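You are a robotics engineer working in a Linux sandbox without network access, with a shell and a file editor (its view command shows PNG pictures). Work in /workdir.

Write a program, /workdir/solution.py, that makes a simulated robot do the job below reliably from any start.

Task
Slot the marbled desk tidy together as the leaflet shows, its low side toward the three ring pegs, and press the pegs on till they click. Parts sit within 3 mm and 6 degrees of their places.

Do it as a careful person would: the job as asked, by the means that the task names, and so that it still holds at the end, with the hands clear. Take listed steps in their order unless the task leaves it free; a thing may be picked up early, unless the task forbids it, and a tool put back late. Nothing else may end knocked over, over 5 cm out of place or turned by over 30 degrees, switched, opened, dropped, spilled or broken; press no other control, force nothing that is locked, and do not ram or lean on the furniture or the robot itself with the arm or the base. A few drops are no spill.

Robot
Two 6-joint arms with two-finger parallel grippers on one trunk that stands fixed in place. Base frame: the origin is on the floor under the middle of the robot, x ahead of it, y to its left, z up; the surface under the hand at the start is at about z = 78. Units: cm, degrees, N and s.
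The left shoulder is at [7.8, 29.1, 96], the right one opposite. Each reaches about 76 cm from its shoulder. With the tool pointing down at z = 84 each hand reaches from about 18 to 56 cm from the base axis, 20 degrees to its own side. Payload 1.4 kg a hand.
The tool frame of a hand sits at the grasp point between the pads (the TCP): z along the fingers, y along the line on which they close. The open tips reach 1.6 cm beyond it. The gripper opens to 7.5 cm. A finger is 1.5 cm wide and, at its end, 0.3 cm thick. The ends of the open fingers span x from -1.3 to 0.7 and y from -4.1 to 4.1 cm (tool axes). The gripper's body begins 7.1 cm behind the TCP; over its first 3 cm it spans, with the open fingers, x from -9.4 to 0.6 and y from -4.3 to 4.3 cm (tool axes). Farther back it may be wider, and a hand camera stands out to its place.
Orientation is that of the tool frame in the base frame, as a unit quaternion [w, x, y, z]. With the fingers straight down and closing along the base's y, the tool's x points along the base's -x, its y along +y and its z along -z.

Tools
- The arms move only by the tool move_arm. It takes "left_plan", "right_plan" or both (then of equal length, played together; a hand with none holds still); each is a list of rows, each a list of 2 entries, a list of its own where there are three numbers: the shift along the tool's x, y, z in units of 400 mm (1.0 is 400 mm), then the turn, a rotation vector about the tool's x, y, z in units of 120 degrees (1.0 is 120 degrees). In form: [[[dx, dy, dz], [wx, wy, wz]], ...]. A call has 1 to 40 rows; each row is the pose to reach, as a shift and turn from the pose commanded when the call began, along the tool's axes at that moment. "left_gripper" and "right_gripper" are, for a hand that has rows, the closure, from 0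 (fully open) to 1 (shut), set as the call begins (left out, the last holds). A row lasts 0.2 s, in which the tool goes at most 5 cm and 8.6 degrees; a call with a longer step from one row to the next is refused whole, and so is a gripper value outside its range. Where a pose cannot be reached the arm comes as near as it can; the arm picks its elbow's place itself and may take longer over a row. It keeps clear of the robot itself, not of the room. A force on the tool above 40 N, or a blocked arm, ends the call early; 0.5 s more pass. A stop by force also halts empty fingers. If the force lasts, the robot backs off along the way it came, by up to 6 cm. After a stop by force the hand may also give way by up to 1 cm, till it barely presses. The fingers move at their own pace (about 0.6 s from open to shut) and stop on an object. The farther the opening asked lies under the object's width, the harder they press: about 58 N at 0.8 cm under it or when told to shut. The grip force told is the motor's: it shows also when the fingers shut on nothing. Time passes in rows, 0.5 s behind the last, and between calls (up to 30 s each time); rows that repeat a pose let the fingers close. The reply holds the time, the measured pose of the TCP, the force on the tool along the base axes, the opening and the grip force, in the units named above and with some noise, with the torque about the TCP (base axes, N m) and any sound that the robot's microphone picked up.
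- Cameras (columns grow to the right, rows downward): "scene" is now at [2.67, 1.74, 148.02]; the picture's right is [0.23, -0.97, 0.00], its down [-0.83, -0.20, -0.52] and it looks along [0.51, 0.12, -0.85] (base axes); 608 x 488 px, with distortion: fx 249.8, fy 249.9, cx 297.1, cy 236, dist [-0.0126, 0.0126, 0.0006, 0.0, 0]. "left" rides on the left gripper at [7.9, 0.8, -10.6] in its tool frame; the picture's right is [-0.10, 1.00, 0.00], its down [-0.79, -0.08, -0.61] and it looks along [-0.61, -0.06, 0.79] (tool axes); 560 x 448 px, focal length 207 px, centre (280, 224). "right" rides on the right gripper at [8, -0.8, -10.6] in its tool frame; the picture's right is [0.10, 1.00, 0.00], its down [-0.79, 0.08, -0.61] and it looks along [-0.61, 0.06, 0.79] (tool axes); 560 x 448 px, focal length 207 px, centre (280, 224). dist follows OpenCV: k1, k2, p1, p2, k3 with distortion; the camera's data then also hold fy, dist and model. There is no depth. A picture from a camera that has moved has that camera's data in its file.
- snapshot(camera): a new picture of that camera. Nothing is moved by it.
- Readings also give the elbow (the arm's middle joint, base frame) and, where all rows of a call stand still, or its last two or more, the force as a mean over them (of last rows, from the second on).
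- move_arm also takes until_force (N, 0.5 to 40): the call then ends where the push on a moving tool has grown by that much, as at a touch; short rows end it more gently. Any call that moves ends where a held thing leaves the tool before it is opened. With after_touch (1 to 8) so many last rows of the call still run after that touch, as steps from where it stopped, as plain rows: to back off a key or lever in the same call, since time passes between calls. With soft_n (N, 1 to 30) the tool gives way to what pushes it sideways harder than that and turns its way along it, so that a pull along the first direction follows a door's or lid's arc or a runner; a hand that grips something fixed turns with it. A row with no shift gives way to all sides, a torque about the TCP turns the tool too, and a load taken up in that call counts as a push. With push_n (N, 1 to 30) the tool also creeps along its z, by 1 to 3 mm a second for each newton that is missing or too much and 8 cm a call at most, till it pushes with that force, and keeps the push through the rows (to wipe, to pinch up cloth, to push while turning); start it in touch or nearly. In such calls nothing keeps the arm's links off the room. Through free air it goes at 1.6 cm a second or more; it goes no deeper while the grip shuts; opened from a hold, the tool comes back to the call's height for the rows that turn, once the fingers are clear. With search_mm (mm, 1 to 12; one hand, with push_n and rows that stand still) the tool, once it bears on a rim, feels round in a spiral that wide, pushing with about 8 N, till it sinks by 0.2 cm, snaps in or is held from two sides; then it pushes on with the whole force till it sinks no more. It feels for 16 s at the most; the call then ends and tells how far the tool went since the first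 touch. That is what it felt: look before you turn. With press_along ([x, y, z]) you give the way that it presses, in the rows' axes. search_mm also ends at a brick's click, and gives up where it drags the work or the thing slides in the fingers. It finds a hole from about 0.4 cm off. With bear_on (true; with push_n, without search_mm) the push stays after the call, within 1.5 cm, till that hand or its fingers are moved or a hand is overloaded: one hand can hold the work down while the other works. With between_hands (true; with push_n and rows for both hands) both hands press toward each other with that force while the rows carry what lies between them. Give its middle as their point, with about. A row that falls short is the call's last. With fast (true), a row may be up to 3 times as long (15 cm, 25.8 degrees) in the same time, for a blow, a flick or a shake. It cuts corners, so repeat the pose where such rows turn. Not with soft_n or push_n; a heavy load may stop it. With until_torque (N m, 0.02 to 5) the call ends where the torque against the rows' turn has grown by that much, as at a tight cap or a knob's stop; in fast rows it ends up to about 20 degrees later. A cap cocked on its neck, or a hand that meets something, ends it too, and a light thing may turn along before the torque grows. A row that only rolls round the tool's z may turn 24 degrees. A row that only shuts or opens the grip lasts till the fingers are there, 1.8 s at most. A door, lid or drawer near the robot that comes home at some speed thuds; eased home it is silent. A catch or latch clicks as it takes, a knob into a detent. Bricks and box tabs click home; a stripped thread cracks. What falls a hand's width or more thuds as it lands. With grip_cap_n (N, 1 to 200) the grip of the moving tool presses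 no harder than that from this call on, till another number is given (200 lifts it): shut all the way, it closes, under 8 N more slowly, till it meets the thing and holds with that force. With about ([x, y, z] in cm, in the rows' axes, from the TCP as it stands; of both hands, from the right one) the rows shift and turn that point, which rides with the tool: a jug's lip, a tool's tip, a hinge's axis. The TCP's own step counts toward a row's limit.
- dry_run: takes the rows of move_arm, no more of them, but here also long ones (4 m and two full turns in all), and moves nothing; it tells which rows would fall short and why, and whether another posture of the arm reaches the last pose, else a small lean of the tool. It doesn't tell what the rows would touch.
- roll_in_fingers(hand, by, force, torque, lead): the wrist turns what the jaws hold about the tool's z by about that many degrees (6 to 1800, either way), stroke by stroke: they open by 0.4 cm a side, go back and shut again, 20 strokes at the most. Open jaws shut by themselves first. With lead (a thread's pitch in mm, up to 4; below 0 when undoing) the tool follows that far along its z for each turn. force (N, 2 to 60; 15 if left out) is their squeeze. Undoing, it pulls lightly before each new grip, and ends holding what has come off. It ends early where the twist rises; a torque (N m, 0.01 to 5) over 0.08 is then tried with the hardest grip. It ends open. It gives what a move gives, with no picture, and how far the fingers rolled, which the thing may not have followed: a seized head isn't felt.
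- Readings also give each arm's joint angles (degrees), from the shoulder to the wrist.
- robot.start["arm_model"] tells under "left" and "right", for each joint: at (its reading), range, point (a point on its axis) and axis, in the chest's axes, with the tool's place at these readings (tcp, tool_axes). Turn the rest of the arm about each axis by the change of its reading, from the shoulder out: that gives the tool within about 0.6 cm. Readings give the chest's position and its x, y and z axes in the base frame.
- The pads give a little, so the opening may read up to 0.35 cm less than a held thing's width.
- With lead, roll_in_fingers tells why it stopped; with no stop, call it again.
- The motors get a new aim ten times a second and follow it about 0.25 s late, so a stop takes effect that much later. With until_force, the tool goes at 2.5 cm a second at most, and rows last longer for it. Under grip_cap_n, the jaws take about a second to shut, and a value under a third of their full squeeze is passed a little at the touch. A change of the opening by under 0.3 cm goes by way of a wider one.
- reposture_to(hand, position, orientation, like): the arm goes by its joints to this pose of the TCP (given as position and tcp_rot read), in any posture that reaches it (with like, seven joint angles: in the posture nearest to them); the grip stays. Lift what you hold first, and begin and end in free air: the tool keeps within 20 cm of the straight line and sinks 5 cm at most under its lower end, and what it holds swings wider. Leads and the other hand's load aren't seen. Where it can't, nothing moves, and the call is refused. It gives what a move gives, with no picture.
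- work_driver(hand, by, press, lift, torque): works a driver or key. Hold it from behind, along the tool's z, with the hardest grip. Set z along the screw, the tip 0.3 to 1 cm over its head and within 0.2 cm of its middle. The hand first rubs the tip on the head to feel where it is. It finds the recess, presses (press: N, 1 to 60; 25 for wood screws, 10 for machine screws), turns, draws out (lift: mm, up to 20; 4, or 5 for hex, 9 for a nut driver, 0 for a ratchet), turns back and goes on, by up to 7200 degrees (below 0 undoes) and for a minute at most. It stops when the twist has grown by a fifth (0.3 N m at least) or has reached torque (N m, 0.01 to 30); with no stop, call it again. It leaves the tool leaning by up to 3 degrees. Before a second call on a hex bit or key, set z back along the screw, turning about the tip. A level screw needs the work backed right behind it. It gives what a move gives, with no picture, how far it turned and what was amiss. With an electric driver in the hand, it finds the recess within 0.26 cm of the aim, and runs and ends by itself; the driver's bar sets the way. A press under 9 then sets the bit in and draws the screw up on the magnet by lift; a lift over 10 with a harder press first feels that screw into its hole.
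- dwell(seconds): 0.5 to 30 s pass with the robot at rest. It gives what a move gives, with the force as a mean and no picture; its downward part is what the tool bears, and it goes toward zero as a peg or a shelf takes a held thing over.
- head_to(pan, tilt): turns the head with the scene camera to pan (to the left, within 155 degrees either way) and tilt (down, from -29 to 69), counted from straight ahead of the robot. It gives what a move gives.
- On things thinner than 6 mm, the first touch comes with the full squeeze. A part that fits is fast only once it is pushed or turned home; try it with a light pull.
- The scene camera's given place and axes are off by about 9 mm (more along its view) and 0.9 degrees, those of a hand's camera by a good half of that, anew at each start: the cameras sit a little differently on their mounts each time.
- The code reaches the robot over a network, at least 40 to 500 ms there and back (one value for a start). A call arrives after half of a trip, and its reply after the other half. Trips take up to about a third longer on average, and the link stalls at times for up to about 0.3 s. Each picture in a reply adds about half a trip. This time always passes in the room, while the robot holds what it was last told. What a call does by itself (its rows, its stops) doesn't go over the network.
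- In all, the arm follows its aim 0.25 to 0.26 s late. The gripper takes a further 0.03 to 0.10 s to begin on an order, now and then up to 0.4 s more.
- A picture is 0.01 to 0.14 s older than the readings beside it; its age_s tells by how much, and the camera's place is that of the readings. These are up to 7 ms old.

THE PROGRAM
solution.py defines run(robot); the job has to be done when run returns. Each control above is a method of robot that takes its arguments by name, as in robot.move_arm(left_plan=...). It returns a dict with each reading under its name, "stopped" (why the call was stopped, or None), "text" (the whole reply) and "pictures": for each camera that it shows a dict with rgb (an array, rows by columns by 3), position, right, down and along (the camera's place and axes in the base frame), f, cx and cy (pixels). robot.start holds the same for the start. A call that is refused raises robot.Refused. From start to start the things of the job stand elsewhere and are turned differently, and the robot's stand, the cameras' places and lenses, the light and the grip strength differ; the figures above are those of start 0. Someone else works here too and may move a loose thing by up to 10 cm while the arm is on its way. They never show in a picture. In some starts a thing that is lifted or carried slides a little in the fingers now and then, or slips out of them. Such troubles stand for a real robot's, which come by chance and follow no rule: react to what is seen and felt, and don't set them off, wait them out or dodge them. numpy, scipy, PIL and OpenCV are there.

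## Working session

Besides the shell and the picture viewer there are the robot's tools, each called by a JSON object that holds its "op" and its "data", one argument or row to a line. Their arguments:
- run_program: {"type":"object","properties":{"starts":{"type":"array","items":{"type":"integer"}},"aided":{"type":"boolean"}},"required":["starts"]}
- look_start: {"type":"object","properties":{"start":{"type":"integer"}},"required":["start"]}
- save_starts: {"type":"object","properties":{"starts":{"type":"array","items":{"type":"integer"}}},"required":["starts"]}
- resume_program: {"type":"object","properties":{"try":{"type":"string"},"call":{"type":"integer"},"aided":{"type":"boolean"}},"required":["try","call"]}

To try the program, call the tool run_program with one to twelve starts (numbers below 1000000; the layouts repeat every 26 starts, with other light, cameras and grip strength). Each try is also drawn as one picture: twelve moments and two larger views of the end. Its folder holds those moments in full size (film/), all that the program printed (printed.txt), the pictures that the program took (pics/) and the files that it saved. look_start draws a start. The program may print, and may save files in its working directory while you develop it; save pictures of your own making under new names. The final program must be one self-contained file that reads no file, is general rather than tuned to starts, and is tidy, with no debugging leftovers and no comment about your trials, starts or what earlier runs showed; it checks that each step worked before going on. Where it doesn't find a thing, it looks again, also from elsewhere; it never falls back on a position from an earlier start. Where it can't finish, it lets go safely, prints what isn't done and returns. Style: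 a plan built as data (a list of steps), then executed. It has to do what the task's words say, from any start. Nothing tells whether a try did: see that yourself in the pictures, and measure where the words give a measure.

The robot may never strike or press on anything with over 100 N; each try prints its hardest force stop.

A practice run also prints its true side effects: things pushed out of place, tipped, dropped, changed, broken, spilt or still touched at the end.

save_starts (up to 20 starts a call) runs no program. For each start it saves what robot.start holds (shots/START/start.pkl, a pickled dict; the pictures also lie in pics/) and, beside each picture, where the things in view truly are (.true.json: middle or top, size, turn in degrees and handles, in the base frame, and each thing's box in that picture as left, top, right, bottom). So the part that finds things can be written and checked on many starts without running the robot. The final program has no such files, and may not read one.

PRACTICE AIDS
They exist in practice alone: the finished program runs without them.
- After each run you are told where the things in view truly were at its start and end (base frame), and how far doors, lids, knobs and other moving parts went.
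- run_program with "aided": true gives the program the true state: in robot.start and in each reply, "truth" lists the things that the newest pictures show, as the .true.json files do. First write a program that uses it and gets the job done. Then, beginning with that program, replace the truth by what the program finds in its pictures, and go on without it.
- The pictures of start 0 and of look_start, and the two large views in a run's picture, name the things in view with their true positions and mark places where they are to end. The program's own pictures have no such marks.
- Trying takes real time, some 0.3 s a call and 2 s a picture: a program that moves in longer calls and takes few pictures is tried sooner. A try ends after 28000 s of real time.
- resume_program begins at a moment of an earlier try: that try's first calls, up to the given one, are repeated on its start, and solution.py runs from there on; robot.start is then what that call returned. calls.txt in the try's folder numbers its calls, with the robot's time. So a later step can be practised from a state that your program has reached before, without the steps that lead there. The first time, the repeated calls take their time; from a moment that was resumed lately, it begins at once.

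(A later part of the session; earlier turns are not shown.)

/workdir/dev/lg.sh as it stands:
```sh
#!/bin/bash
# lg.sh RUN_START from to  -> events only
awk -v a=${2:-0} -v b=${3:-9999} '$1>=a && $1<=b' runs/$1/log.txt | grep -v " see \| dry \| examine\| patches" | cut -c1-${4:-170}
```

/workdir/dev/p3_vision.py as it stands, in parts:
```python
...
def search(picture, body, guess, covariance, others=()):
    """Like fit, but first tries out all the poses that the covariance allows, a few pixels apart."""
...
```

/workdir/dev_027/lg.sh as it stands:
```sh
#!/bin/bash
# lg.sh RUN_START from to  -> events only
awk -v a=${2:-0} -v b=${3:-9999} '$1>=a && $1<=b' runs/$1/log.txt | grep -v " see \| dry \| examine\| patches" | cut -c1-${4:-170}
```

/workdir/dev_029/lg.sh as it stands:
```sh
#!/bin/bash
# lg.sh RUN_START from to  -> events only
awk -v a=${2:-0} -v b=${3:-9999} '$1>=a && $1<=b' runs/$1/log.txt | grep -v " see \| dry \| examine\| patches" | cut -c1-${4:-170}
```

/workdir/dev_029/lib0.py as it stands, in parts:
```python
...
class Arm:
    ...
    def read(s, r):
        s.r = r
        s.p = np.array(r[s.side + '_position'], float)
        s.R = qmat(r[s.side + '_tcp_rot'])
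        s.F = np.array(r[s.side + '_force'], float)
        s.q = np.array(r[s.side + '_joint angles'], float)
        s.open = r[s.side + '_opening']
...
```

{"op": "run_program", "data": {
  "starts": [134,135,137,138,141,143,146,147,149,150,152,153]
}}

```text
start 134: the program ran to its end; ended at 732 s after 418 calls; force stops 0; side effects: none; picture: runs/031_start134/film.png
truly, at the start (base frame, cm): tidy base middle [45.6, 28.1, 79.2], turned -166.0 degrees; long panel middle [34.6, -2.2, 81.7], turned 1.0 degrees; long panel middle [34.7, -11.0, 82.5], turned 1.0 degrees; long panel middle [34.5, 6.6, 83.2], turned 1.0 degrees; cross panel middle [34.4, 11.0, 83.1], turned 1.0 degrees; cross panel middle [34.5, 2.2, 83.1], turned 1.0 degrees; cross panel middle [34.6, -6.6, 83.1], turned -179.0 degrees; cross panel middle [34.7, -15.4, 83.1], turned 1.0 degrees; ring peg middle [27.1, -20.8, 80.0], turned -91.0 degrees; ring peg middle [31.3, -19.5, 80.0], turned 98.0 degrees; ring peg middle [49.4, 4.8, 79.1], turned -18.0 degrees; panel board middle [34.6, -4.8, 79.4], turned -89.0 degrees; heart charm middle [60.1, 11.1, 78.5], turned -90.0 degrees; rose charm middle [61.5, 16.5, 78.5], turned -90.0 degrees; star charm middle [65.1, 12.2, 78.4], turned -90.0 degrees; baking paper middle [63.0, -14.1, 78.2], its own corners [[50.7, 2.4, 78.5], [50.7, -30.6, 78.0], [75.2, -30.7, 78.2], [75.2, 2.3, 78.6]], 100% lying open
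truly, at the end (base frame, cm): tidy base middle [41.2, 28.2, 79.1], turned -121.0 degrees; long panel middle [38.7, 29.8, 81.7], turned 59.0 degrees; long panel middle [42.3, 27.6, 82.5], turned 59.0 degrees; long panel middle [45.9, 25.5, 83.2], turned 59.0 degrees; cross panel middle [43.4, 29.6, 83.8], turned -31.0 degrees; cross panel middle [38.9, 22.0, 83.8], turned -30.0 degrees; cross panel middle [41.1, 25.8, 83.8], turned -31.0 degrees; cross panel middle [45.7, 33.3, 83.8], turned -30.0 degrees; ring peg middle [33.7, 27.6, 80.7], turned -53.0 degrees; ring peg middle [36.0, 31.3, 80.7], turned 128.0 degrees; ring peg middle [38.2, 35.2, 80.8], turned -19.0 degrees; dial middle [52.5, -56.0, 82.8], turned to 0.0 degrees (shut 0.0, open 355.0); kitchen timer middle [52.5, -56.0, 79.7], turned -90.0 degrees; panel board middle [34.6, -4.8, 79.4], turned -89.0 degrees; bottle top middle [55.2, 44.9, 79.1], turned -67.0 degrees; steel beaker middle [64.5, -38.2, 81.5], turned -90.0 degrees
truly, parts that move: dial turns from 0 (shut) to 355 (open) degrees: 0 at the start, 0 to 0 on the way, 0 at the end
done 418

start 135: the program ran to its end; ended at 314 s after 226 calls; force stops 0; side effects: none; picture: runs/031_start135/film.png
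truly, at the start (base frame, cm): tidy base middle [46.4, 24.6, 79.1], turned 101.0 degrees; long panel middle [48.5, -10.9, 81.7], turned 0.0 degrees; long panel middle [48.5, -19.7, 82.5], turned 0.0 degrees; long panel middle [48.5, -2.1, 83.2], turned 0.0 degrees; cross panel middle [48.5, 2.3, 83.1], turned 0.0 degrees; cross panel middle [48.5, -6.5, 83.1], turned 0.0 degrees; cross panel middle [48.5, -15.3, 83.1], turned 180.0 degrees; cross panel middle [48.5, -24.1, 83.1], turned 0.0 degrees; ring peg middle [59.7, -18.8, 79.1], turned 34.0 degrees; ring peg middle [37.0, -18.8, 79.1], turned 142.0 degrees; ring peg middle [51.4, -27.4, 80.0], turned -76.0 degrees; panel board middle [48.5, -13.5, 79.4], turned -90.0 degrees
truly, at the end (base frame, cm): tidy base middle [47.6, 19.9, 79.1], turned 120.0 degrees; long panel middle [50.2, 21.4, 81.7], turned -60.0 degrees; long panel middle [46.5, 19.3, 82.5], turned -60.0 degrees; long panel middle [42.9, 17.2, 83.2], turned -60.0 degrees; cross panel middle [48.5, 2.5, 83.1], turned 0.0 degrees; cross panel middle [48.5, -6.6, 83.1], turned 0.0 degrees; cross panel middle [48.5, -24.0, 83.1], turned 0.0 degrees; ring peg middle [59.7, -18.8, 79.1], turned 34.0 degrees; ring peg middle [37.0, -18.8, 79.1], turned 142.0 degrees; ring peg middle [51.4, -27.4, 80.0], turned -76.0 degrees; panel board middle [48.5, -13.4, 79.4], turned -90.0 degrees; bottle top middle [65.2, 34.9, 79.1], turned -67.0 degrees
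  the right arm cannot reach far enough
  no slot is within reach
  the teal panel is lost
  the teal panel is lost
  the teal panel is lost
  the teal panel is lost
NOT DONE slot in the first inner cross panel

start 137: the program ran to its end; ended at 840 s after 585 calls; force stops 0; side effects: none; picture: runs/031_start137/film.png
truly, at the start (base frame, cm): tidy base middle [47.2, 21.4, 79.1], turned 153.0 degrees; long panel middle [48.5, -10.9, 81.7], turned 0.0 degrees; long panel middle [48.5, -19.7, 82.5], turned 0.0 degrees; long panel middle [48.5, -2.1, 83.2], turned 0.0 degrees; cross panel middle [48.5, 2.3, 83.1], turned 0.0 degrees; cross panel middle [48.5, -6.5, 83.1], turned 0.0 degrees; cross panel middle [48.5, -15.3, 83.1], turned 180.0 degrees; cross panel middle [48.5, -24.1, 83.1], turned 0.0 degrees; ring peg middle [35.8, -12.0, 79.1], turned 9.0 degrees; ring peg middle [37.5, -21.4, 79.1], turned -164.0 degrees; ring peg middle [37.4, -28.7, 79.1], turned 104.0 degrees; panel board middle [48.5, -13.5, 79.4], turned -90.0 degrees; baking paper middle [73.0, -24.1, 78.2], its own corners [[60.7, -7.6, 78.5], [60.7, -40.6, 78.0], [85.2, -40.7, 78.2], [85.2, -7.7, 78.6]], 100% lying open
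truly, at the end (base frame, cm): tidy base middle [47.5, 19.5, 79.1], turned -131.0 degrees; long panel middle [45.3, 21.4, 81.7], turned 49.0 degrees; long panel middle [48.4, 18.6, 82.5], turned 49.0 degrees; long panel middle [51.6, 15.8, 83.2], turned 49.0 degrees; cross panel middle [49.9, 20.3, 83.8], turned -42.0 degrees; cross panel middle [44.1, 13.7, 83.8], turned -41.0 degrees; cross panel middle [47.0, 17.0, 83.8], turned -42.0 degrees; cross panel middle [52.8, 23.5, 83.8], turned -42.0 degrees; ring peg middle [45.8, 26.8, 80.7], turned 23.0 degrees; ring peg middle [43.0, 23.5, 80.7], turned -141.0 degrees; ring peg middle [40.0, 20.2, 80.7], turned 140.0 degrees; panel board middle [48.5, -13.5, 79.4], turned -90.0 degrees
done 585

start 138: the program ran to its end; ended at 1042 s after 720 calls; force stops 0; side effects: none; picture: runs/031_start138/film.png
truly, at the start (base frame, cm): tidy base middle [45.3, 12.4, 79.1], turned 113.0 degrees; long panel middle [42.4, -19.1, 81.7], turned 2.0 degrees; long panel middle [42.7, -27.9, 82.5], turned 2.0 degrees; long panel middle [42.0, -10.3, 83.2], turned 2.0 degrees; cross panel middle [41.9, -5.9, 83.1], turned 2.0 degrees; cross panel middle [42.2, -14.7, 83.1], turned 2.0 degrees; cross panel middle [42.5, -23.5, 83.1], turned -178.0 degrees; cross panel middle [42.8, -32.3, 83.1], turned 2.0 degrees; ring peg middle [54.1, -13.2, 79.1], turned 105.0 degrees; ring peg middle [34.4, -24.4, 80.0], turned 125.0 degrees; ring peg middle [50.9, -21.9, 80.0], turned -45.0 degrees; panel board middle [42.5, -21.7, 79.4], turned -88.0 degrees; baking paper middle [68.0, -29.1, 78.2], its own corners [[55.7, -12.6, 78.5], [55.7, -45.6, 78.0], [80.2, -45.7, 78.2], [80.2, -12.7, 78.6]],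 100% lying open; heart charm middle [65.1, -3.9, 78.5], turned -90.0 degrees; baking paper middle [70.9, -29.3, 78.2], its own corners [[56.6, -14.6, 78.3], [60.9, -47.3, 78.1], [85.2, -44.1, 78.2], [80.9, -11.4, 78.6]], 100% lying open; rose charm middle [66.5, 1.5, 78.5], turned -90.0 degrees
truly, at the end (base frame, cm): tidy base middle [40.4, 13.1, 79.1], turned -143.0 degrees; long panel middle [38.5, 15.5, 81.8], turned 37.0 degrees; long panel middle [41.1, 12.1, 82.8], turned 37.0 degrees; long panel middle [43.7, 8.8, 83.3], turned 37.0 degrees; cross panel middle [42.8, 13.5, 84.0], turned -53.0 degrees; cross panel middle [35.9, 8.2, 84.4], turned -53.0 degrees; cross panel middle [39.3, 10.9, 84.2], turned -53.0 degrees; cross panel middle [46.3, 16.2, 83.8], turned -53.0 degrees; ring peg middle [37.2, -13.7, 80.0], turned 96.0 degrees; ring peg middle [35.0, -25.5, 80.0], turned 124.0 degrees; ring peg middle [40.2, 20.6, 80.7], turned -60.0 degrees; panel board middle [43.1, -22.9, 79.4], turned -89.0 degrees; rose charm middle [66.5, 1.5, 78.5], turned -90.0 degrees; heart charm middle [65.1, -3.9, 78.5], turned -90.0 degrees; bottle top middle [60.2, 29.9, 79.1], turned -67.0 degrees; baking paper middle [68.0, -29.1, 78.2], its own corners [[55.7, -12.6, 78.5], [55.7, -45.6, 78.0], [80.2, -45.7, 78.2], [80.2, -12.7, 78.6]], 100% lying open
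  the left arm fell short
  the orange peg is not where it was
  the orange peg does not click
  the base is not where it was
  the base is not where it was
  the base is not to be seen
  the base is not to be seen
  the base is not to be seen
  the base is not to be seen
  the base is not to be seen
NOT DONE press on the purple peg

start 141: the program ran to its end; ended at 656 s after 420 calls; force stops 0; side effects: none; picture: runs/031_start141/film.png
truly, at the start (base frame, cm): tidy base middle [39.4, 38.4, 79.1], turned 98.0 degrees; long panel middle [44.7, 5.2, 81.7], turned 1.0 degrees; long panel middle [44.9, -3.6, 82.5], turned 1.0 degrees; long panel middle [44.4, 14.0, 83.2], turned 1.0 degrees; cross panel middle [44.3, 18.4, 83.1], turned 1.0 degrees; cross panel middle [44.6, 9.6, 83.1], turned 1.0 degrees; cross panel middle [44.8, 0.8, 83.1], turned -179.0 degrees; cross panel middle [45.0, -8.0, 83.1], turned 1.0 degrees; ring peg middle [37.4, -14.6, 80.0], turned 2.0 degrees; ring peg middle [32.6, 16.3, 79.1], turned 90.0 degrees; ring peg middle [50.8, -13.4, 80.0], turned 19.0 degrees; panel board middle [44.7, 2.6, 79.4], turned -89.0 degrees; dial middle [57.5, -51.0, 82.8], turned to 0.0 degrees (shut 0.0, open 355.0); kitchen timer middle [57.5, -51.0, 79.7], turned -90.0 degrees; heart charm middle [65.1, 16.1, 78.5], turned -90.0 degrees; rose charm middle [66.5, 21.5, 78.5], turned -90.0 degrees
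truly, at the end (base frame, cm): tidy base middle [42.9, 35.8, 79.1], turned -109.0 degrees; long panel middle [40.1, 36.7, 81.7], turned 71.0 degrees; long panel middle [44.0, 35.4, 82.5], turned 71.0 degrees; long panel middle [48.0, 34.0, 83.2], turned 71.0 degrees; cross panel middle [44.8, 37.5, 83.8], turned -19.0 degrees; cross panel middle [42.0, 29.2, 83.8], turned -19.0 degrees; cross panel middle [43.4, 33.3, 83.8], turned -19.0 degrees; cross panel middle [46.2, 41.6, 83.8], turned -19.0 degrees; ring peg middle [38.5, 41.9, 80.7], turned 42.0 degrees; ring peg middle [37.1, 37.7, 80.7], turned 98.0 degrees; ring peg middle [35.7, 33.6, 80.8], turned 47.0 degrees; dial middle [57.5, -51.0, 82.8], turned to 0.0 degrees (shut 0.0, open 355.0); kitchen timer middle [57.5, -51.0, 79.7], turned -90.0 degrees; panel board middle [44.7, 2.6, 79.4], turned -89.0 degrees; bottle top middle [60.2, 49.9, 79.1], turned -67.0 degrees; kitchen scale tare button middle [63.9, -52.0, 79.9], slid to -0.0 (shut 0.0, open 0.2)
truly, parts that move: dial turns from 0 (shut) to 355 (open) degrees: 0 at the start, 0 to 0 on the way, 0 at the end; kitchen scale tare button slides from 0 (shut) to 2 (open) mm: -0 at the start, -0 to -0 on the way, -0 at the end
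done 420

start 143: the program ran to its end; ended at 342 s after 230 calls; force stops 0; side effects: none; picture: runs/031_start143/film.png
truly, at the start (base frame, cm): tidy base middle [42.2, 31.3, 79.1], turned 73.0 degrees; long panel middle [40.7, -8.8, 81.7], turned 2.0 degrees; long panel middle [41.0, -17.5, 82.5], turned 2.0 degrees; long panel middle [40.4, 0.0, 83.2], turned 2.0 degrees; cross panel middle [40.2, 4.4, 83.1], turned 2.0 degrees; cross panel middle [40.5, -4.4, 83.1], turned 2.0 degrees; cross panel middle [40.9, -13.1, 83.1], turned -178.0 degrees; cross panel middle [41.2, -21.9, 83.1], turned 2.0 degrees; ring peg middle [36.3, -24.8, 80.0], turned -10.0 degrees; ring peg middle [50.6, -20.9, 80.0], turned 59.0 degrees; ring peg middle [45.3, 11.4, 79.1], turned -174.0 degrees; panel board middle [40.8, -11.3, 79.4], turned -88.0 degrees; dial middle [57.5, -61.0, 82.8], turned to 0.0 degrees (shut 0.0, open 355.0); kitchen timer middle [57.5, -61.0, 79.7], turned -90.0 degrees; heart charm middle [65.1, 6.1, 78.5], turned -90.0 degrees; rose charm middle [66.5, 11.5, 78.5], turned -90.0 degrees
truly, at the end (base frame, cm): tidy base middle [41.3, 22.3, 79.1], turned 122.0 degrees; long panel middle [43.9, 23.8, 81.7], turned -58.0 degrees; long panel middle [40.3, 21.6, 82.5], turned -58.0 degrees; long panel middle [36.8, 19.4, 83.2], turned -58.0 degrees; cross panel middle [40.2, 4.6, 83.1], turned 2.0 degrees; cross panel middle [40.5, -4.2, 83.1], turned 2.0 degrees; cross panel middle [41.1, -13.0, 83.1], turned -178.0 degrees; cross panel middle [41.2, -21.8, 83.1], turned 2.0 degrees; ring peg middle [36.3, -24.7, 80.0], turned -10.0 degrees; ring peg middle [50.6, -20.8, 80.0], turned 59.0 degrees; ring peg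 middle [45.3, 11.4, 79.1], turned -174.0 degrees; panel board middle [40.8, -11.2, 79.4], turned -88.0 degrees; dial middle [57.5, -61.0, 82.8], turned to 0.0 degrees (shut 0.0, open 355.0); kitchen timer middle [57.5, -61.0, 79.7], turned -90.0 degrees; bottle top middle [60.2, 39.9, 79.1], turned -67.0 degrees; rose charm middle [66.5, 11.5, 78.5], turned -90.0 degrees
truly, parts that move: dial turns from 0 (shut) to 355 (open) degrees: 0 at the start, 0 to 0 on the way, 0 at the end
  the left arm was stopped (stopped in row 7 (left hand): the held thing left the tool; the commanded pose is now the measured one)
  the teal panel is lost
  the teal panel is lost
  the teal panel is lost
  the teal panel is lost
  the teal panel is lost
NOT DONE slot in the first inner cross panel

start 146: the program ran to its end; ended at 879 s after 499 calls; force stops 0; side effects: none; picture: runs/031_start146/film.png
truly, at the start (base frame, cm): tidy base middle [45.7, 33.4, 79.1], turned 13.0 degrees; long panel middle [48.5, -0.9, 81.7], turned 0.0 degrees; long panel middle [48.5, -9.7, 82.5], turned 0.0 degrees; long panel middle [48.5, 7.9, 83.2], turned 0.0 degrees; cross panel middle [48.5, 12.3, 83.1], turned 0.0 degrees; cross panel middle [48.5, 3.5, 83.1], turned 0.0 degrees; cross panel middle [48.5, -5.3, 83.1], turned 180.0 degrees; cross panel middle [48.5, -14.1, 83.1], turned 0.0 degrees; ring peg middle [40.5, -16.6, 80.0], turned 149.0 degrees; ring peg middle [59.8, -14.9, 79.1], turned 58.0 degrees; ring peg middle [36.9, 9.2, 79.1], turned -44.0 degrees; panel board middle [48.5, -3.5, 79.4], turned -90.0 degrees; dial middle [62.5, -56.0, 82.8], turned to 0.0 degrees (shut 0.0, open 355.0); kitchen timer middle [62.5, -56.0, 79.7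], turned -90.0 degrees; bottle top middle [65.2, 44.9, 79.1], turned -67.0 degrees
truly, at the end (base frame, cm): tidy base middle [47.5, 29.4, 79.1], turned -118.0 degrees; long panel middle [44.9, 30.8, 81.7], turned 62.0 degrees; long panel middle [48.6, 28.9, 82.5], turned 62.0 degrees; long panel middle [52.3, 26.9, 83.2], turned 62.0 degrees; cross panel middle [49.6, 30.8, 83.8], turned -28.0 degrees; cross panel middle [45.5, 23.1, 83.8], turned -28.0 degrees; cross panel middle [47.5, 26.9, 83.8], turned -28.0 degrees; cross panel middle [51.7, 34.7, 83.8], turned -28.0 degrees; ring peg middle [40.1, 28.4, 80.7], turned 175.0 degrees; ring peg middle [42.1, 32.3, 80.7], turned 69.0 degrees; ring peg middle [44.2, 36.1, 80.7], turned -41.0 degrees; dial middle [62.5, -56.0, 82.8], turned to 0.0 degrees (shut 0.0, open 355.0); panel board middle [48.5, -3.5, 79.4], turned -90.0 degrees; kitchen timer middle [62.5, -56.0, 79.7], turned -90.0 degrees; bottle top middle [65.2, 44.9, 79.1], turned -67.0 degrees
truly, parts that move: dial turns from 0 (shut) to 355 (open) degrees: 0 at the start, 0 to 0 on the way, 0 at the end
done 499

start 147: the program ran to its end; ended at 1017 s after 629 calls; force stops 0; side effects: none; picture: runs/031_start147/film.png
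truly, at the start (base frame, cm): tidy base middle [51.3, 10.6, 79.1], turned 160.0 degrees; long panel middle [50.0, -19.4, 81.7], turned 1.0 degrees; long panel middle [50.2, -28.2, 82.5], turned 1.0 degrees; long panel middle [49.8, -10.6, 83.2], turned 1.0 degrees; cross panel middle [49.7, -6.2, 83.1], turned 1.0 degrees; cross panel middle [49.9, -15.0, 83.1], turned 1.0 degrees; cross panel middle [50.1, -23.8, 83.1], turned -179.0 degrees; cross panel middle [50.3, -32.6, 83.1], turned 1.0 degrees; ring peg middle [36.9, -22.4, 79.1], turned 82.0 degrees; ring peg middle [59.1, -22.7, 80.0], turned 12.0 degrees; ring peg middle [37.6, -30.5, 79.1], turned 0.0 degrees; panel board middle [50.1, -22.0, 79.4], turned -89.0 degrees
truly, at the end (base frame, cm): tidy base middle [48.3, 10.8, 79.1], turned -142.0 degrees; long panel middle [46.5, 13.2, 81.7], turned 38.0 degrees; long panel middle [49.1, 9.9, 82.5], turned 38.0 degrees; long panel middle [51.7, 6.6, 83.2], turned 38.0 degrees; cross panel middle [50.8, 11.3, 83.8], turned -52.0 degrees; cross panel middle [43.9, 5.8, 83.8], turned -52.0 degrees; cross panel middle [47.4, 8.5, 83.8], turned -52.0 degrees; cross panel middle [54.3, 14.0, 83.8], turned -52.0 degrees; ring peg middle [41.1, 12.9, 80.7], turned 91.0 degrees; ring peg middle [44.5, 15.6, 80.7], turned 6.0 degrees; ring peg middle [48.0, 18.3, 80.7], turned 24.0 degrees; panel board middle [50.2, -22.1, 79.4], turned -89.0 degrees
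done 629

start 149: the program ran to its end; ended at 989 s after 524 calls; force stops 0; side effects: none; picture: runs/031_start149/film.png
truly, at the start (base frame, cm): tidy base middle [41.1, 39.8, 79.1], turned 57.0 degrees; long panel middle [42.7, 4.0, 81.7], turned -3.0 degrees; long panel middle [42.3, -4.8, 82.5], turned -3.0 degrees; long panel middle [43.2, 12.8, 83.2], turned -3.0 degrees; cross panel middle [43.4, 17.2, 83.1], turned -3.0 degrees; cross panel middle [43.0, 8.4, 83.1], turned -3.0 degrees; cross panel middle [42.5, -0.4, 83.1], turned 177.0 degrees; cross panel middle [42.1, -9.2, 83.1], turned -3.0 degrees; ring peg middle [31.1, 2.2, 78.8], turned 89.0 degrees; ring peg middle [54.1, 4.2, 79.1], turned -83.0 degrees; ring peg middle [38.5, -15.2, 80.0], turned 13.0 degrees; panel board middle [42.6, 1.4, 79.4], turned -93.0 degrees; dial middle [57.5, -51.0, 82.8], turned to 0.0 degrees (shut 0.0, open 355.0); kitchen timer middle [57.5, -51.0, 79.7], turned -90.0 degrees; heart charm middle [65.1, 16.1, 78.5], turned -90.0 degrees; kitchen scale tare button middle [63.9, -52.0, 79.9], slid to -0.0 (shut 0.0, open 0.2)
truly, at the end (base frame, cm): tidy base middle [43.2, 34.5, 79.1], turned -111.0 degrees; long panel middle [40.4, 35.6, 81.7], turned 69.0 degrees; long panel middle [44.3, 34.1, 82.5], turned 69.0 degrees; long panel middle [48.2, 32.6, 83.2], turned 69.0 degrees; cross panel middle [45.1, 36.1, 83.8], turned -21.0 degrees; cross panel middle [42.0, 28.0, 83.8], turned -21.0 degrees; cross panel middle [43.6, 32.0, 83.8], turned -21.0 degrees; cross panel middle [46.7, 40.2, 83.8], turned -21.0 degrees; ring peg middle [39.0, 40.8, 80.8], turned 61.0 degrees; ring peg middle [37.5, 36.7, 80.7], turned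 -101.0 degrees; ring peg middle [35.9, 32.6, 80.8], turned 46.0 degrees; dial middle [57.5, -51.0, 82.8], turned to 0.0 degrees (shut 0.0, open 355.0); kitchen timer middle [57.5, -51.0, 79.7], turned -90.0 degrees; panel board middle [42.8, 1.4, 79.4], turned -93.0 degrees; kitchen scale tare button middle [63.9, -52.0, 79.9], slid to -0.0 (shut 0.0, open 0.2); bottle top middle [60.2, 49.9, 79.1], turned -67.0 degrees
truly, parts that move: dial turns from 0 (shut) to 355 (open) degrees: 0 at the start, 0 to 0 on the way, 0 at the end; kitchen scale tare button slides from 0 (shut) to 2 (open) mm: -0 at the start, -0 to -0 on the way, -0 at the end
done 524

start 150: the program ran to its end; ended at 905 s after 508 calls; force stops 0; side effects: none; picture: runs/031_start150/film.png
truly, at the start (base frame, cm): tidy base middle [44.3, 27.7, 79.1], turned -93.0 degrees; long panel middle [45.9, -6.7, 81.7], turned -1.0 degrees; long panel middle [45.7, -15.5, 82.5], turned -1.0 degrees; long panel middle [46.1, 2.1, 83.2], turned -1.0 degrees; cross panel middle [46.2, 6.5, 83.1], turned -1.0 degrees; cross panel middle [46.0, -2.3, 83.1], turned -1.0 degrees; cross panel middle [45.8, -11.1, 83.1], turned 179.0 degrees; cross panel middle [45.6, -19.9, 83.1], turned -1.0 degrees; ring peg middle [59.0, -14.1, 79.1], turned -77.0 degrees; ring peg middle [46.5, -24.7, 80.0], turned -133.0 degrees; ring peg middle [37.4, -20.1, 80.0], turned -141.0 degrees; leaflet middle [47.8, 65.0, 91.3], turned -97.0 degrees; dial middle [62.5, -61.0, 82.8], turned to 0.0 degrees (shut 0.0, open 355.0); kitchen timer middle [62.5, -61.0, 79.7], turned -90.0 degrees
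truly, at the end (base frame, cm): tidy base middle [45.4, 23.8, 79.1], turned -127.0 degrees; long panel middle [43.0, 25.5, 81.7], turned 53.0 degrees; long panel middle [46.4, 23.0, 82.5], turned 53.0 degrees; long panel middle [49.7, 20.5, 83.2], turned 53.0 degrees; cross panel middle [47.7, 24.8, 83.8], turned -37.0 degrees; cross panel middle [42.4, 17.8, 83.8], turned -37.0 degrees; cross panel middle [45.1, 21.3, 83.8], turned -37.0 degrees; cross panel middle [50.3, 28.3, 83.8], turned -37.0 degrees; ring peg middle [43.2, 31.0, 80.7], turned -50.0 degrees; ring peg middle [40.5, 27.4, 80.7], turned -120.0 degrees; ring peg middle [37.9, 23.9, 80.7], turned -120.0 degrees; panel board middle [45.8, -9.3, 79.4], turned -91.0 degrees; dial middle [62.5, -61.0, 82.8], turned to 0.0 degrees (shut 0.0, open 355.0); kitchen timer middle [62.5, -61.0, 79.7], turned -90.0 degrees
truly, parts that move: dial turns from 0 (shut) to 355 (open) degrees: 0 at the start, 0 to 0 on the way, 0 at the end
done 508

start 152: the program ran to its end; ended at 728 s after 447 calls; force stops 0; side effects: none; picture: runs/031_start152/film.png
truly, at the start (base frame, cm): tidy base middle [38.5, 37.5, 79.1], turned -175.0 degrees; long panel middle [38.5, -0.9, 81.7], turned 0.0 degrees; long panel middle [38.5, -9.7, 82.5], turned 0.0 degrees; long panel middle [38.5, 7.9, 83.2], turned 0.0 degrees; cross panel middle [38.5, 12.3, 83.1], turned 0.0 degrees; cross panel middle [38.5, 3.5, 83.1], turned 0.0 degrees; cross panel middle [38.5, -5.3, 83.1], turned 180.0 degrees; cross panel middle [38.5, -14.1, 83.1], turned 0.0 degrees; ring peg middle [25.3, -7.0, 79.1], turned 69.0 degrees; ring peg middle [49.4, -18.9, 79.1], turned -143.0 degrees; ring peg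 middle [37.0, -17.7, 80.0], turned 25.0 degrees; dial middle [52.5, -56.0, 82.8], turned to 0.0 degrees (shut 0.0, open 355.0); panel board middle [38.5, -3.5, 79.4], turned -90.0 degrees; kitchen timer middle [52.5, -56.0, 79.7], turned -90.0 degrees; rose charm middle [61.5, 16.5, 78.5], turned -90.0 degrees; heart charm middle [60.1, 11.1, 78.5], turned -90.0 degrees
truly, at the end (base frame, cm): tidy base middle [41.1, 29.8, 79.1], turned -119.0 degrees; long panel middle [38.5, 31.2, 81.7], turned 61.0 degrees; long panel middle [42.2, 29.2, 82.5], turned 61.0 degrees; long panel middle [45.9, 27.1, 83.2], turned 61.0 degrees; cross panel middle [43.3, 31.1, 83.8], turned -29.0 degrees; cross panel middle [39.0, 23.5, 83.8], turned -29.0 degrees; cross panel middle [41.1, 27.3, 83.8], turned -29.0 degrees; cross panel middle [45.4, 34.9, 83.8], turned -29.0 degrees; ring peg middle [37.9, 36.6, 80.7], turned 128.0 degrees; ring peg middle [35.8, 32.7, 80.8], turned -62.0 degrees; ring peg middle [33.6, 28.9, 80.7], turned 53.0 degrees; dial middle [52.5, -56.0, 82.8], turned to 0.0 degrees (shut 0.0, open 355.0); kitchen timer middle [52.5, -56.0, 79.7], turned -90.0 degrees; bottle top middle [55.2, 44.9, 79.1], turned -67.0 degrees; panel board middle [38.5, -3.5, 79.4], turned -90.0 degrees; steel beaker middle [64.5, -38.2, 81.5], turned -90.0 degrees
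truly, parts that move: dial turns from 0 (shut) to 355 (open) degrees: 0 at the start, 0 to 0 on the way, 0 at the end; kitchen scale tare button slides from 0 (shut) to 2 (open) mm: -0 at the start, -0 to -0 on the way, -0 at the end; heat press dial turns from 0 (shut) to 220 (open) degrees: 0 at the start, 0 to 0 on the way, 0 at the end
done 447

start 153: the program ran to its end; ended at 605 s after 415 calls; force stops 0; side effects: none; picture: runs/031_start153/film.png
truly, at the start (base frame, cm): tidy base middle [46.4, 32.6, 79.1], turned 70.0 degrees; long panel middle [48.7, 0.6, 81.7], turned 0.0 degrees; long panel middle [48.7, -8.2, 82.5], turned 0.0 degrees; long panel middle [48.7, 9.4, 83.2], turned 0.0 degrees; cross panel middle [48.7, 13.8, 83.1], turned 0.0 degrees; cross panel middle [48.7, 5.0, 83.1], turned 0.0 degrees; cross panel middle [48.7, -3.8, 83.1], turned -180.0 degrees; cross panel middle [48.7, -12.6, 83.1], turned 0.0 degrees; ring peg middle [44.3, -17.0, 80.0], turned -84.0 degrees; ring peg middle [48.4, -16.9, 80.0], turned 97.0 degrees; ring peg middle [36.6, -14.5, 79.1], turned 35.0 degrees; panel board middle [48.7, -2.0, 79.4], turned -90.0 degrees; dial middle [62.5, -56.0, 82.8], turned to 0.0 degrees (shut 0.0, open 355.0); kitchen timer middle [62.5, -56.0, 79.7], turned -90.0 degrees
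truly, at the end (base frame, cm): tidy base middle [48.1, 30.9, 79.1], turned -117.0 degrees; long panel middle [45.4, 32.4, 81.7], turned 63.0 degrees; long panel middle [49.1, 30.4, 82.5], turned 62.0 degrees; long panel middle [52.9, 28.4, 83.2], turned 62.0 degrees; cross panel middle [50.1, 32.4, 83.8], turned -28.0 degrees; cross panel middle [46.1, 24.6, 83.8], turned -28.0 degrees; cross panel middle [48.1, 28.5, 83.8], turned -28.0 degrees; cross panel middle [52.2, 36.3, 83.8], turned -28.0 degrees; ring peg middle [40.6, 29.8, 80.7], turned -59.0 degrees; ring peg middle [42.7, 33.7, 80.7], turned 119.0 degrees; ring peg middle [44.7, 37.7, 80.7], turned 64.0 degrees; dial middle [62.5, -56.0, 82.8], turned to 0.0 degrees (shut 0.0, open 355.0); kitchen timer middle [62.5, -56.0, 79.7], turned -90.0 degrees; panel board middle [48.7, -1.9, 79.4], turned -90.0 degrees; bottle top middle [65.2, 44.9, 79.1], turned -67.0 degrees
truly, parts that move: dial turns from 0 (shut) to 355 (open) degrees: 0 at the start, 0 to 0 on the way, 0 at the end
done 415
```

```bash
cd /workdir; dev/lg.sh 031_start135 130 260 220; echo ======; dev/lg.sh 031_start143 140 260 220; echo =====; dev/lg.sh 031_start138 480 730 220
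```

```text
132  184 gripped 0.39 58.0 [ 4.2 -4.6  1. ]
146  207 HOVER [-0.62 -0.02  0.92  0.05  4.08 -0.13]
148  209 CORNER [-0.27  0.    0.33  0.04  3.3   0.14] [ 0.9 -0.3  0.8]
156  218 HOVER [-0.55 -0.02  0.84 -0.07  3.95  0.08]
158  220 CORNER [-0.27 -0.01  0.17  0.11  3.63  0.  ] [-0.3  1.1  0.1]
160  224 DOWN [ 0.07  0.07  0.02 -0.05  0.33  0.26] [-1.1  4.1  6.9]
166  231 INSPECT pink panel [ 0.02  0.02 -0.01 -0.31  0.23  0.05]
166  231 ===== 4 fit_cross [4, 2.2, -135]
182  262 gripped 0.39 58.3 [-0.7  0.3  0.4]
189  272 TROUBLE the right arm cannot reach far enough
192  280    REPLY None ['heard: thud, thud']
198  280 TROUBLE no slot is within reach
199  287 LOST teal panel
205  287 TROUBLE the teal panel is lost
211  287 TROUBLE the teal panel is lost
217  287 TROUBLE the teal panel is lost
223  287 TROUBLE the teal panel is lost
223  287 NOT DONE
226  314 real time 799.4933531284332 cpu 73.3277255
======
148  223 HOVER [-0.54  0.07  0.85 -0.02  4.08  0.15]
150  225 CORNER [-0.56 -0.05  0.18  0.14  3.93  0.11] [0.4 0.6 1. ]
152  230 DOWN [-0.01  0.02 -0.1  -0.22  0.52  0.18] [2.7 2.7 6.1]
158  237 INSPECT pink panel [ 0.01  0.   -0.05 -0.17 -0.19 -0.06]
158  237 ===== 4 fit_cross [4, 2.2, -135]
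176  268 INSPECT blue panel [ 0.   -0.   -0.01 -0.2  -0.02 -0.06]
191  293 gripped 0.39 56.0 [ 3.6 -6.5  0.4]
194  297    REPLY stopped in row 7 (left hand): the held thing left the tool; the commanded pose is now the measured one ['stopped in row 7 (left hand): the held thing left the tool; the commanded pose is now the measure
194  297 TROUBLE the left arm was stopped (stopped in row 7 (left hand): the held thing left the tool; the commanded pose is now the measured one)
195  298 LOST teal panel
203  308 TROUBLE the teal panel is lost
209  308 TROUBLE the teal panel is lost
215  308 TROUBLE the teal panel is lost
221  308 TROUBLE the teal panel is lost
227  308 TROUBLE the teal panel is lost
227  308 NOT DONE
230  342 real time 862.182715177536 cpu 75.616103275
=====
480  662 choose right orange peg [('1.00', 30)] [ 50.17 -22.37  78.9 ] 0.0
485  667 relay right True [ 50.02 -22.35  81.   -13.75 159.46   2.42] [34.3  -6.8  78.88  0.    0.   14.33]
494  679 gripped 1.65 57.5 [-3.7  0.2 -0.7]
511  704 choose right orange peg [('0.87', 26)] [34.52 -6.91 78.9 ] 0.0
524  721 gripped 1.62 57.8 [-3.4  4.7 15.6]
534  732 hover [ 0.08 -0.05  0.83 -0.18  0.   -0.01]
536  734 touch [ 0.33 -0.01  0.58 -0.32 -1.46  0.28] [-6.5  3.6 16.9]
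540  738 hover [-0.04  0.04  0.96  0.14  0.26 -0.14]
542  740 touch [ 0.12 -0.07  0.14 -0.02 -0.15 -0.37] [-0.3  2.8  6.9]
543  743 pressed 10 [ 0.06 -0.02 -0.12 -0.06 -0.43 -0.35] [-3.   3.8 12.1]
544  745 pressed 18 [ 0.09 -0.09 -0.21 -0.38 -0.69 -0.17] [-7.5  6.7 20.2]
545  747 pressed 26 [ 0.06 -0.12 -0.41 -0.67 -0.68 -0.1 ] [-8.7  6.8 26.6]
549  750 hover [ 0.22 -0.04  0.96 -0.08  0.28 -0.2 ]
551  753 touch [ 0.2  -0.09  0.01 -0.27  0.77 -0.22] [-0.5 -0.1  0.4]
552  755 pressed 10 [ 0.22 -0.2  -0.26 -0.82  0.2   0.03] [-3.6  4.2 13.3]
553  758 pressed 18 [ 0.23 -0.21 -0.33 -0.86  0.22  0.18] [-8.2  5.7 18.7]
554  760 pressed 26 [ 0.25 -0.21 -0.4  -0.89  0.2   0.28] [-9.5  7.6 26.2]
560  765 hover [ 0.07  0.06  0.83 -0.11  0.07 -0.05]
562  766 touch [ 0.21 -0.11  0.05 -0.24  0.68 -0.45] [ 0.8  0.1 -0.3]
563  769 pressed 10 [ 0.2  -0.2  -0.38 -0.44  0.25 -0.17] [-0.9  3.5 12.5]
564  771 pressed 18 [ 0.19 -0.19 -0.48 -0.52  0.08 -0.09] [-4.9  3.1 15.8]
565  774 pressed 26 [ 0.19 -0.2  -0.58 -0.69  0.11 -0.04] [-11.4   7.   24.8]
567  775 SURPRISE [-0.08  0.12  0.32 -0.12 -0.29  0.26]
570  778    REPLY None ['heard: pop']
572  781 SURPRISE [ 0.68 -1.21 -0.13 -0.16 -0.39 -0.33]
585  800 choose left orange peg [('0.90', 27)] [35.15 -7.25 78.9 ] 0.0
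585  800 TROUBLE the orange peg does not click
596  812 gripped 1.68 56.4 [-0.2  1.1 -0.2]
601  819 TROUBLE the base is not where it was
603  821 choose left base [('0.74', 424), ('0.43', 242), ('0.33', 177), ('0.30', 173), ('0.20', 107), ('0.43', 240)] [38.   17.75 79.5 ] -135.0
620  848 choose left orange peg [('0.90', 27)] [34.95 -7.51 78.9 ] 0.0
620  848 turn -9.622162488137292 -9.622162488137292
631  861 gripped 0.42 57.2 [ 0.4 -1.1 -0.3]
633  865 turned 0.42 56.8 [-3.4  4.7  2.4]
636  867 SURPRISE [-0.07  0.32  0.48 -1.5  -0.16  0.79]
636  867 SURPRISE [-0.14  0.36  0.46 -2.2   0.22  0.03]
648  882 gripped 1.68 56.8 [-1.2  2.1  1. ]
660  896 hover [ 0.18 -0.02  0.98  0.04  0.09 -0.09]
662  898 touch [ 0.27  0.03  0.16  0.04 -0.58 -0.3 ] [-4.4  1.   5.9]
663  900    REPLY None ['heard: snap']
663  900 pressed 10 [ 0.27 -0.02 -0.22 -0.24 -0.71 -0.28] [-3.2  3.2 14.7]
666  903 ===== 9 fit_peg [1, -25]
666  903 turn -1.6854020065817394 -1.6854020065817394
676  917 gripped 0.42 57.0 [ 0.1 -0.8  0.9]
678  920 turned 0.42 56.9 [-3.5  7.2  3.2]
682  922 SURPRISE [-0.01  0.33  0.77 -1.55 -0.12  0.32]
682  922 TROUBLE the base is not where it was
684  928 choose left base [('0.50', 287), ('0.43', 218), ('0.07', 29), ('0.40', 162), ('0.32', 165), ('0.08', 28)] [40.25 13.18 79.5 ] -140.0
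686  936 choose left base [('0.55', 163), ('0.26', 88), ('0.13', 25), ('0.33', 87), ('0.09', 18), ('0.15', 59)] [40.25 13.17 79.5 ] -145.0
688  942 choose left base [('0.55', 197), ('0.54', 193), ('0.32', 105), ('0.08', 26), ('0.22', 95), ('0.27', 81)] [40.25 13.17 79.5 ] -145.0
690  948 choose left base [('0.50', 222), ('0.07', 29), ('0.07', 27), ('0.29', 139), ('0.09', 34), ('0.11', 39)] [40.25 13.17 79.5 ] -145.0
690  948 TROUBLE the base is not to be seen
691  948 choose left base [('0.52', 230), ('0.06', 28), ('0.07', 29), ('0.10', 38), ('0.29', 140), ('0.09', 30)] [40.25 13.17 79.5 ] -145.0
693  960 choose left base [('0.56', 163), ('0.25', 86), ('0.35', 91), ('0.11', 21), ('0.16', 63), ('0.11', 24)] [40.25 13.17 79.5 ] -145.0
695  965 choose left base [('0.56', 200), ('0.55', 195), ('0.35', 114), ('0.21', 92), ('0.08', 28), ('0.07', 22)] [40.25 13.17 79.5 ] -145.0
697  971 choose left base [('0.51', 227), ('0.06', 28), ('0.10', 34), ('0.08', 32), ('0.10', 35), ('0.29', 143)] [40.25 13.17 79.5 ] -145.0
697  971 TROUBLE the base is not to be seen
698  971 choose left base [('0.51', 228), ('0.07', 29), ('0.08', 29), ('0.11', 39), ('0.08', 31), ('0.09', 32)] [40.25 13.17 79.5 ] -145.0
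700  981 choose left base [('0.56', 165), ('0.26', 88), ('0.30', 78), ('0.09', 18), ('0.09', 19), ('0.17', 68)] [40.25 13.17 79.5 ] -145.0
702  987 choose left base [('0.56', 197), ('0.55', 194), ('0.31', 103), ('0.09', 29), ('0.23', 96), ('0.11', 19)] [40.25 13.16 79.5 ] -145.0
704  993 choose left base [('0.52', 232), ('0.06', 26), ('0.09', 33), ('0.11', 41), ('0.08', 32), ('0.08', 29)] [40.25 13.16 79.5 ] -145.0
704  993 TROUBLE the base is not to be seen
705  993 choose left base [('0.50', 223), ('0.07', 28), ('0.09', 34), ('0.08', 33), ('0.10', 39), ('0.11', 39)] [40.25 13.16 79.5 ] -145.0
707 1001 choose left base [('0.55', 159), ('0.26', 88), ('0.32', 82), ('0.10', 20), ('0.17', 67), ('0.11', 24)] [40.25 13.16 79.5 ] -145.0
709 1007 choose left base [('0.56', 196), ('0.55', 193), ('0.35', 114), ('0.21', 90), ('0.08', 27), ('0.07', 21)] [40.25 13.16 79.5 ] -145.0
711 1014 choose left base [('0.51', 226), ('0.06', 27), ('0.07', 27), ('0.09', 34), ('0.11', 40), ('0.09', 31)] [40.25 13.16 79.5 ] -145.0
711 1014 TROUBLE the base is not to be seen
712 1014 choose left base [('0.51', 225), ('0.07', 28), ('0.11', 41), ('0.09', 34), ('0.09', 34), ('0.09', 31)] [40.25 13.16 79.5 ] -145.0
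714 1025 choose left base [('0.54', 157), ('0.26', 86), ('0.30', 76), ('0.11', 21), ('0.17', 66), ('0.09', 20)] [40.25 13.16 79.5 ] -145.0
716 1032 choose left base [('0.57', 201), ('0.56', 198), ('0.34', 112), ('0.09', 29), ('0.22', 94), ('0.12', 21)] [40.25 13.16 79.5 ] -145.0
718 1036 choose left base [('0.51', 228), ('0.07', 32), ('0.11', 38), ('0.11', 40), ('0.10', 37), ('0.08', 29)] [40.25 13.16 79.5 ] -145.0
718 1036 TROUBLE the base is not to be seen
718 1036 NOT DONE
720 1042 real time 2438.421840906143 cpu 235.079195683
```

```bash
cd /workdir && awk '$1>=176 && $1<=200' runs/031_start135/log.txt | cut -c1-200; sed -n 182,199p runs/031_start135/calls.txt; echo; awk '$1>=186 && $1<=196' runs/031_start143/log.txt | cut -c1-200;  sed -n 190,196p runs/031_start143/calls.txt; grep -h -B8 "left the tool\|LOST" runs/026_start43/log.txt | cut -c1-200 | head -30; ls runs/031_start135/film runs/031_start135/ov1[89]*
```

```text
176  256 see right rack 0.81 312 [ 0.05  0.19 -0.07 -0.1   0.18  0.25]
178  258 see right rack 0.70 286 [ 0.09 -0.11  0.    0.07 -0.02 -0.08]
180  259 see right rack 0.64 265 [ 0.01  0.    0.02 -0.07  0.14 -0.  ]
182  262 gripped 0.39 58.3 [-0.7  0.3  0.4]
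183  262 see right rack 0.66 265 [ 0.01  0.03 -0.   -0.    0.03  0.04]
188  272 see right rack 0.86 237 [ 0.09 -0.03  0.08 -0.01  0.02 -0.15]
189  272 see left rack 0.81 160 [ 0.03 -0.07 -0.    0.    0.06  0.07]
189  272 see left teal panel 0.84 69 [-1.11  0.05 -1.29  0.05 12.71  0.11]
189  272 see right teal panel 0.41 35 [ 0.   -0.   -0.01 -0.03  0.01 -0.1 ]
189  272 TROUBLE the right arm cannot reach far enough
192  280    REPLY None ['heard: thud, thud']
193  280 see left base 0.82 324 [ 0.06 -0.08 -0.1  -0.12 -0.06  0.15] [-0.27  0.17 -0.35] leans [ 0.08 -0.22 -0.12]
194  280 see right base 0.79 148 [ 0.02  0.1   0.13 -0.    0.    0.02] [-0.71 -0.24  0.37] leans [-0.63 -0.46  0.26]
194  280 see left blue panel 0.80 86 [ 0.04  0.02 -0.06  0.61 -0.2  -0.03]
194  280 see right blue panel 0.90 88 [ 0.   -0.03  0.07  0.03  0.05  0.01]
195  280 see left base 0.81 322 [-0.01 -0.02 -0.03 -0.03  0.01  0.01] [ 0.02  0.21 -0.46] leans [ 0.03 -0.26 -0.18]
196  280 see right base 0.76 143 [-0.04  0.11  0.06  0.04  0.03 -0.02] [-0.49 -0.16  0.2 ] leans [-0.47 -0.42  0.02]
196  280 see left yellow panel 0.90 94 [ 0.01  0.   -0.06 -0.48 -0.02  0.05]
196  280 see right yellow panel 0.31 8 [ 0.03 -0.07  0.06  0.02  0.    0.  ]
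197  280 see left base 0.81 320 [-0.   -0.01 -0.03 -0.03 -0.    0.01] [0.44 0.14 0.25] leans [-0.02 -0.29 -0.21]
198  280 see right base 0.77 144 [-0.04  0.13  0.1   0.03  0.03 -0.01] [-0.86 -0.16  0.46] leans [-0.88 -0.45  0.25]
198  280 see left pink panel 0.93 69 [ 0.01 -0.01 -0.07 -0.39  0.08 -0.06]
198  280 see right pink panel 0.10 2 [ 0.04 -0.13  0.1   0.1  -0.02 -0.  ]
198  280 TROUBLE no slot is within reach
199  287 LOST teal panel
200  287 see left base 0.81 322 [-0.   -0.02 -0.03 -0.03  0.01  0.02] [ 0.85  0.5  -0.5 ] leans [-0.03 -0.33 -0.25]
182 261.8 s move_arm
183 261.9 s snapshot
184 263.5 s move_arm
185 265.3 s move_arm
186 267.5 s move_arm
187 272.1 s move_arm
188 272.1 s snapshot
189 272.4 s snapshot
190 273.7 s move_arm
191 277.1 s move_arm
192 280.3 s move_arm
193 280.4 s snapshot
194 281.6 s snapshot
195 282.2 s snapshot
196 283.3 s snapshot
197 283.9 s snapshot
198 284.8 s snapshot
199 287.3 s move_arm

187  289 see left rack 0.80 304 [ 0.03  0.01  0.   -0.09  0.06 -0.07]
191  293 gripped 0.39 56.0 [ 3.6 -6.5  0.4]
192  293 see left rack 0.84 299 [-0.11  0.06  0.03  0.    0.02  0.02]
194  297    REPLY stopped in row 7 (left hand): the held thing left the tool; the commanded pose is now the measured one ['stopped in row 7 (left hand): the held thing left the tool; the commanded pos
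194  297 TROUBLE the left arm was stopped (stopped in row 7 (left hand): the held thing left the tool; the commanded pose is now the measured one)
195  298 LOST teal panel
190 292.0 s move_arm
191 293.2 s move_arm
192 293.3 s snapshot
193 295.2 s move_arm
194 297.3 s move_arm
195 298.3 s move_arm
196 302.4 s move_arm
338  577 see right teal panel 0.81 17 [ 0.01  0.31 -0.34  0.05 -0.03  0.01]
338  577 INSPECT teal panel [ 0.02 -0.02  0.01 -0.12 -0.   -0.04]
338  577 ===== 6 fit_cross [2, 6.6, -25]
341  589 see left rack 0.77 221 [ 0.01  0.01  0.13 -0.24  0.05  0.03]
343  592 see left rack 0.65 171 [ 0.17  0.14  0.03 -0.07  0.05  0.15]
345  594 see left rack 0.78 156 [ 0.17 -0.01 -0.17  0.2   0.    0.12]
347  597 gripped 0.4 57.3 [-4.8  6.2  0.3]
348  597 see left rack 0.75 127 [-0.12 -0.11 -0.02  0.07 -0.03 -0.42]
351  604    REPLY stopped in row 9 (left hand): the held thing left the tool; the commanded pose is now the measured one ['heard: thud, thud, thud', 'stopped in row 9 (left hand): the held thing left 
351  604 TROUBLE the left arm was stopped (stopped in row 9 (left hand): the held thing left the tool; the commanded pose is now the measured one)
352  605 LOST teal panel
runs/031_start135/ov180.jpg
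runs/031_start135/ov183.jpg
runs/031_start135/ov188.jpg
runs/031_start135/ov189.jpg
runs/031_start135/ov193.jpg
runs/031_start135/ov194.jpg
runs/031_start135/ov195.jpg
runs/031_start135/ov196.jpg
runs/031_start135/ov197.jpg
runs/031_start135/ov198.jpg

runs/031_start135/film:
00_0s.png
01_15s.png
02_38s.png
03_57s.png
04_75s.png
05_99s.png
06_123s.png
07_159s.png
08_192s.png
09_228s.png
10_287s.png
11_314s.png
```

```bash
cd /workdir && cat > dev/t34.py <<'E'
import glob,re
import numpy as np
# in-hand slides as seen by the watcher: first 'see <cam> X panel' after each 'gripped 0.4'
for run in sorted(glob.glob('runs/02[78]_*')+glob.glob('runs/03*')):
    L=open(run+'/log.txt').read().split('\n'); out=[]; step=''
    for l in L:
        if '=====' in l: step=l.split()[3]
        m=re.search(r'see (left|right) (\w+) (panel|peg) [\d.]+ \d+ \[([^\]]*)\]',l)
        if m:
            v=np.array(m.group(4).split(),float)
            if m.group(3)=='panel' and (abs(v[4])>2 or abs(v[0])>0.5 or abs(v[2])>0.45): out.append(f'{l.split()[0]}:s{step} {m.group(2)} x{v[0]:.1f} z{v[2]:.1f} p{v[4]:.0f}')
        if 'left the tool' in l and 'REPLY' in l or 'thud' in l: out.append(f'{l.split()[0]}:s{step} OUT')
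    if out: print(run[5:],' | '.join(out))
E
python3 dev/t34.py | cut -c1-260
```

```text
027_start56 68:s2 yellow x0.2 z-0.5 p-2 | 98:s3 pink x0.3 z-0.7 p-3 | 275:s7 teal x-1.3 z-0.9 p14
027_start65 89:s2 yellow x0.1 z0.1 p2 | 105:s2 yellow x0.1 z-0.3 p-2 | 248:s4 yellow x-0.3 z-0.5 p0 | 266:s4 pink x-0.5 z-0.9 p-0
027_start72 99:s3 pink x0.2 z-0.5 p-3
027_start73 210:s5 teal x-1.1 z-0.9 p13
027_start77 177:s4 teal x-0.3 z-0.3 p5 | 238:s5 teal x-1.4 z-0.9 p17 | 341:s7 teal x1.4 z0.1 p-15
028_start103 139:s4 teal x-2.9 z-1.9 p28
028_start81 65:s2 yellow x0.3 z-0.6 p-3
028_start86 157:s3 pink x0.2 z-0.6 p-3
028_start91 377:s9 OUT
028_start96 97:s3 pink x0.2 z-0.4 p-3
028_start97 55:s1 blue x0.5 z-0.7 p-3 | 83:s2 yellow x0.5 z-0.6 p-6
030_start104 101:s3 pink x0.2 z-0.3 p-2
030_start117 67:s2 yellow x-1.0 z-0.9 p9 | 95:s2 yellow x0.8 z0.0 p0 | 158:s3 pink x0.3 z-0.8 p-4 | 343:s7 teal x-0.5 z-0.3 p4
030_start121 195:s4 pink x-0.2 z-0.5 p0
030_start129 66:s2 yellow x0.1 z-0.3 p-2 | 229:s6 teal x-0.6 z-0.3 p6
031_start135 189:s4 teal x-1.1 z-1.3 p13 | 192:s4 OUT
031_start137 303:s6 teal x-1.4 z-0.6 p15
031_start138 104:s2 yellow x0.2 z-0.5 p-2 | 363:s7 teal x-1.4 z-1.0 p16
031_start141 95:s3 pink x0.1 z-0.4 p-2 | 235:s6 teal x-0.4 z-0.3 p4
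031_start143 109:s2 yellow x0.1 z-0.5 p-2 | 141:s3 pink x0.2 z-0.5 p-3 | 194:s4 OUT
031_start147 181:s4 pink x-0.1 z-0.5 p-0
```

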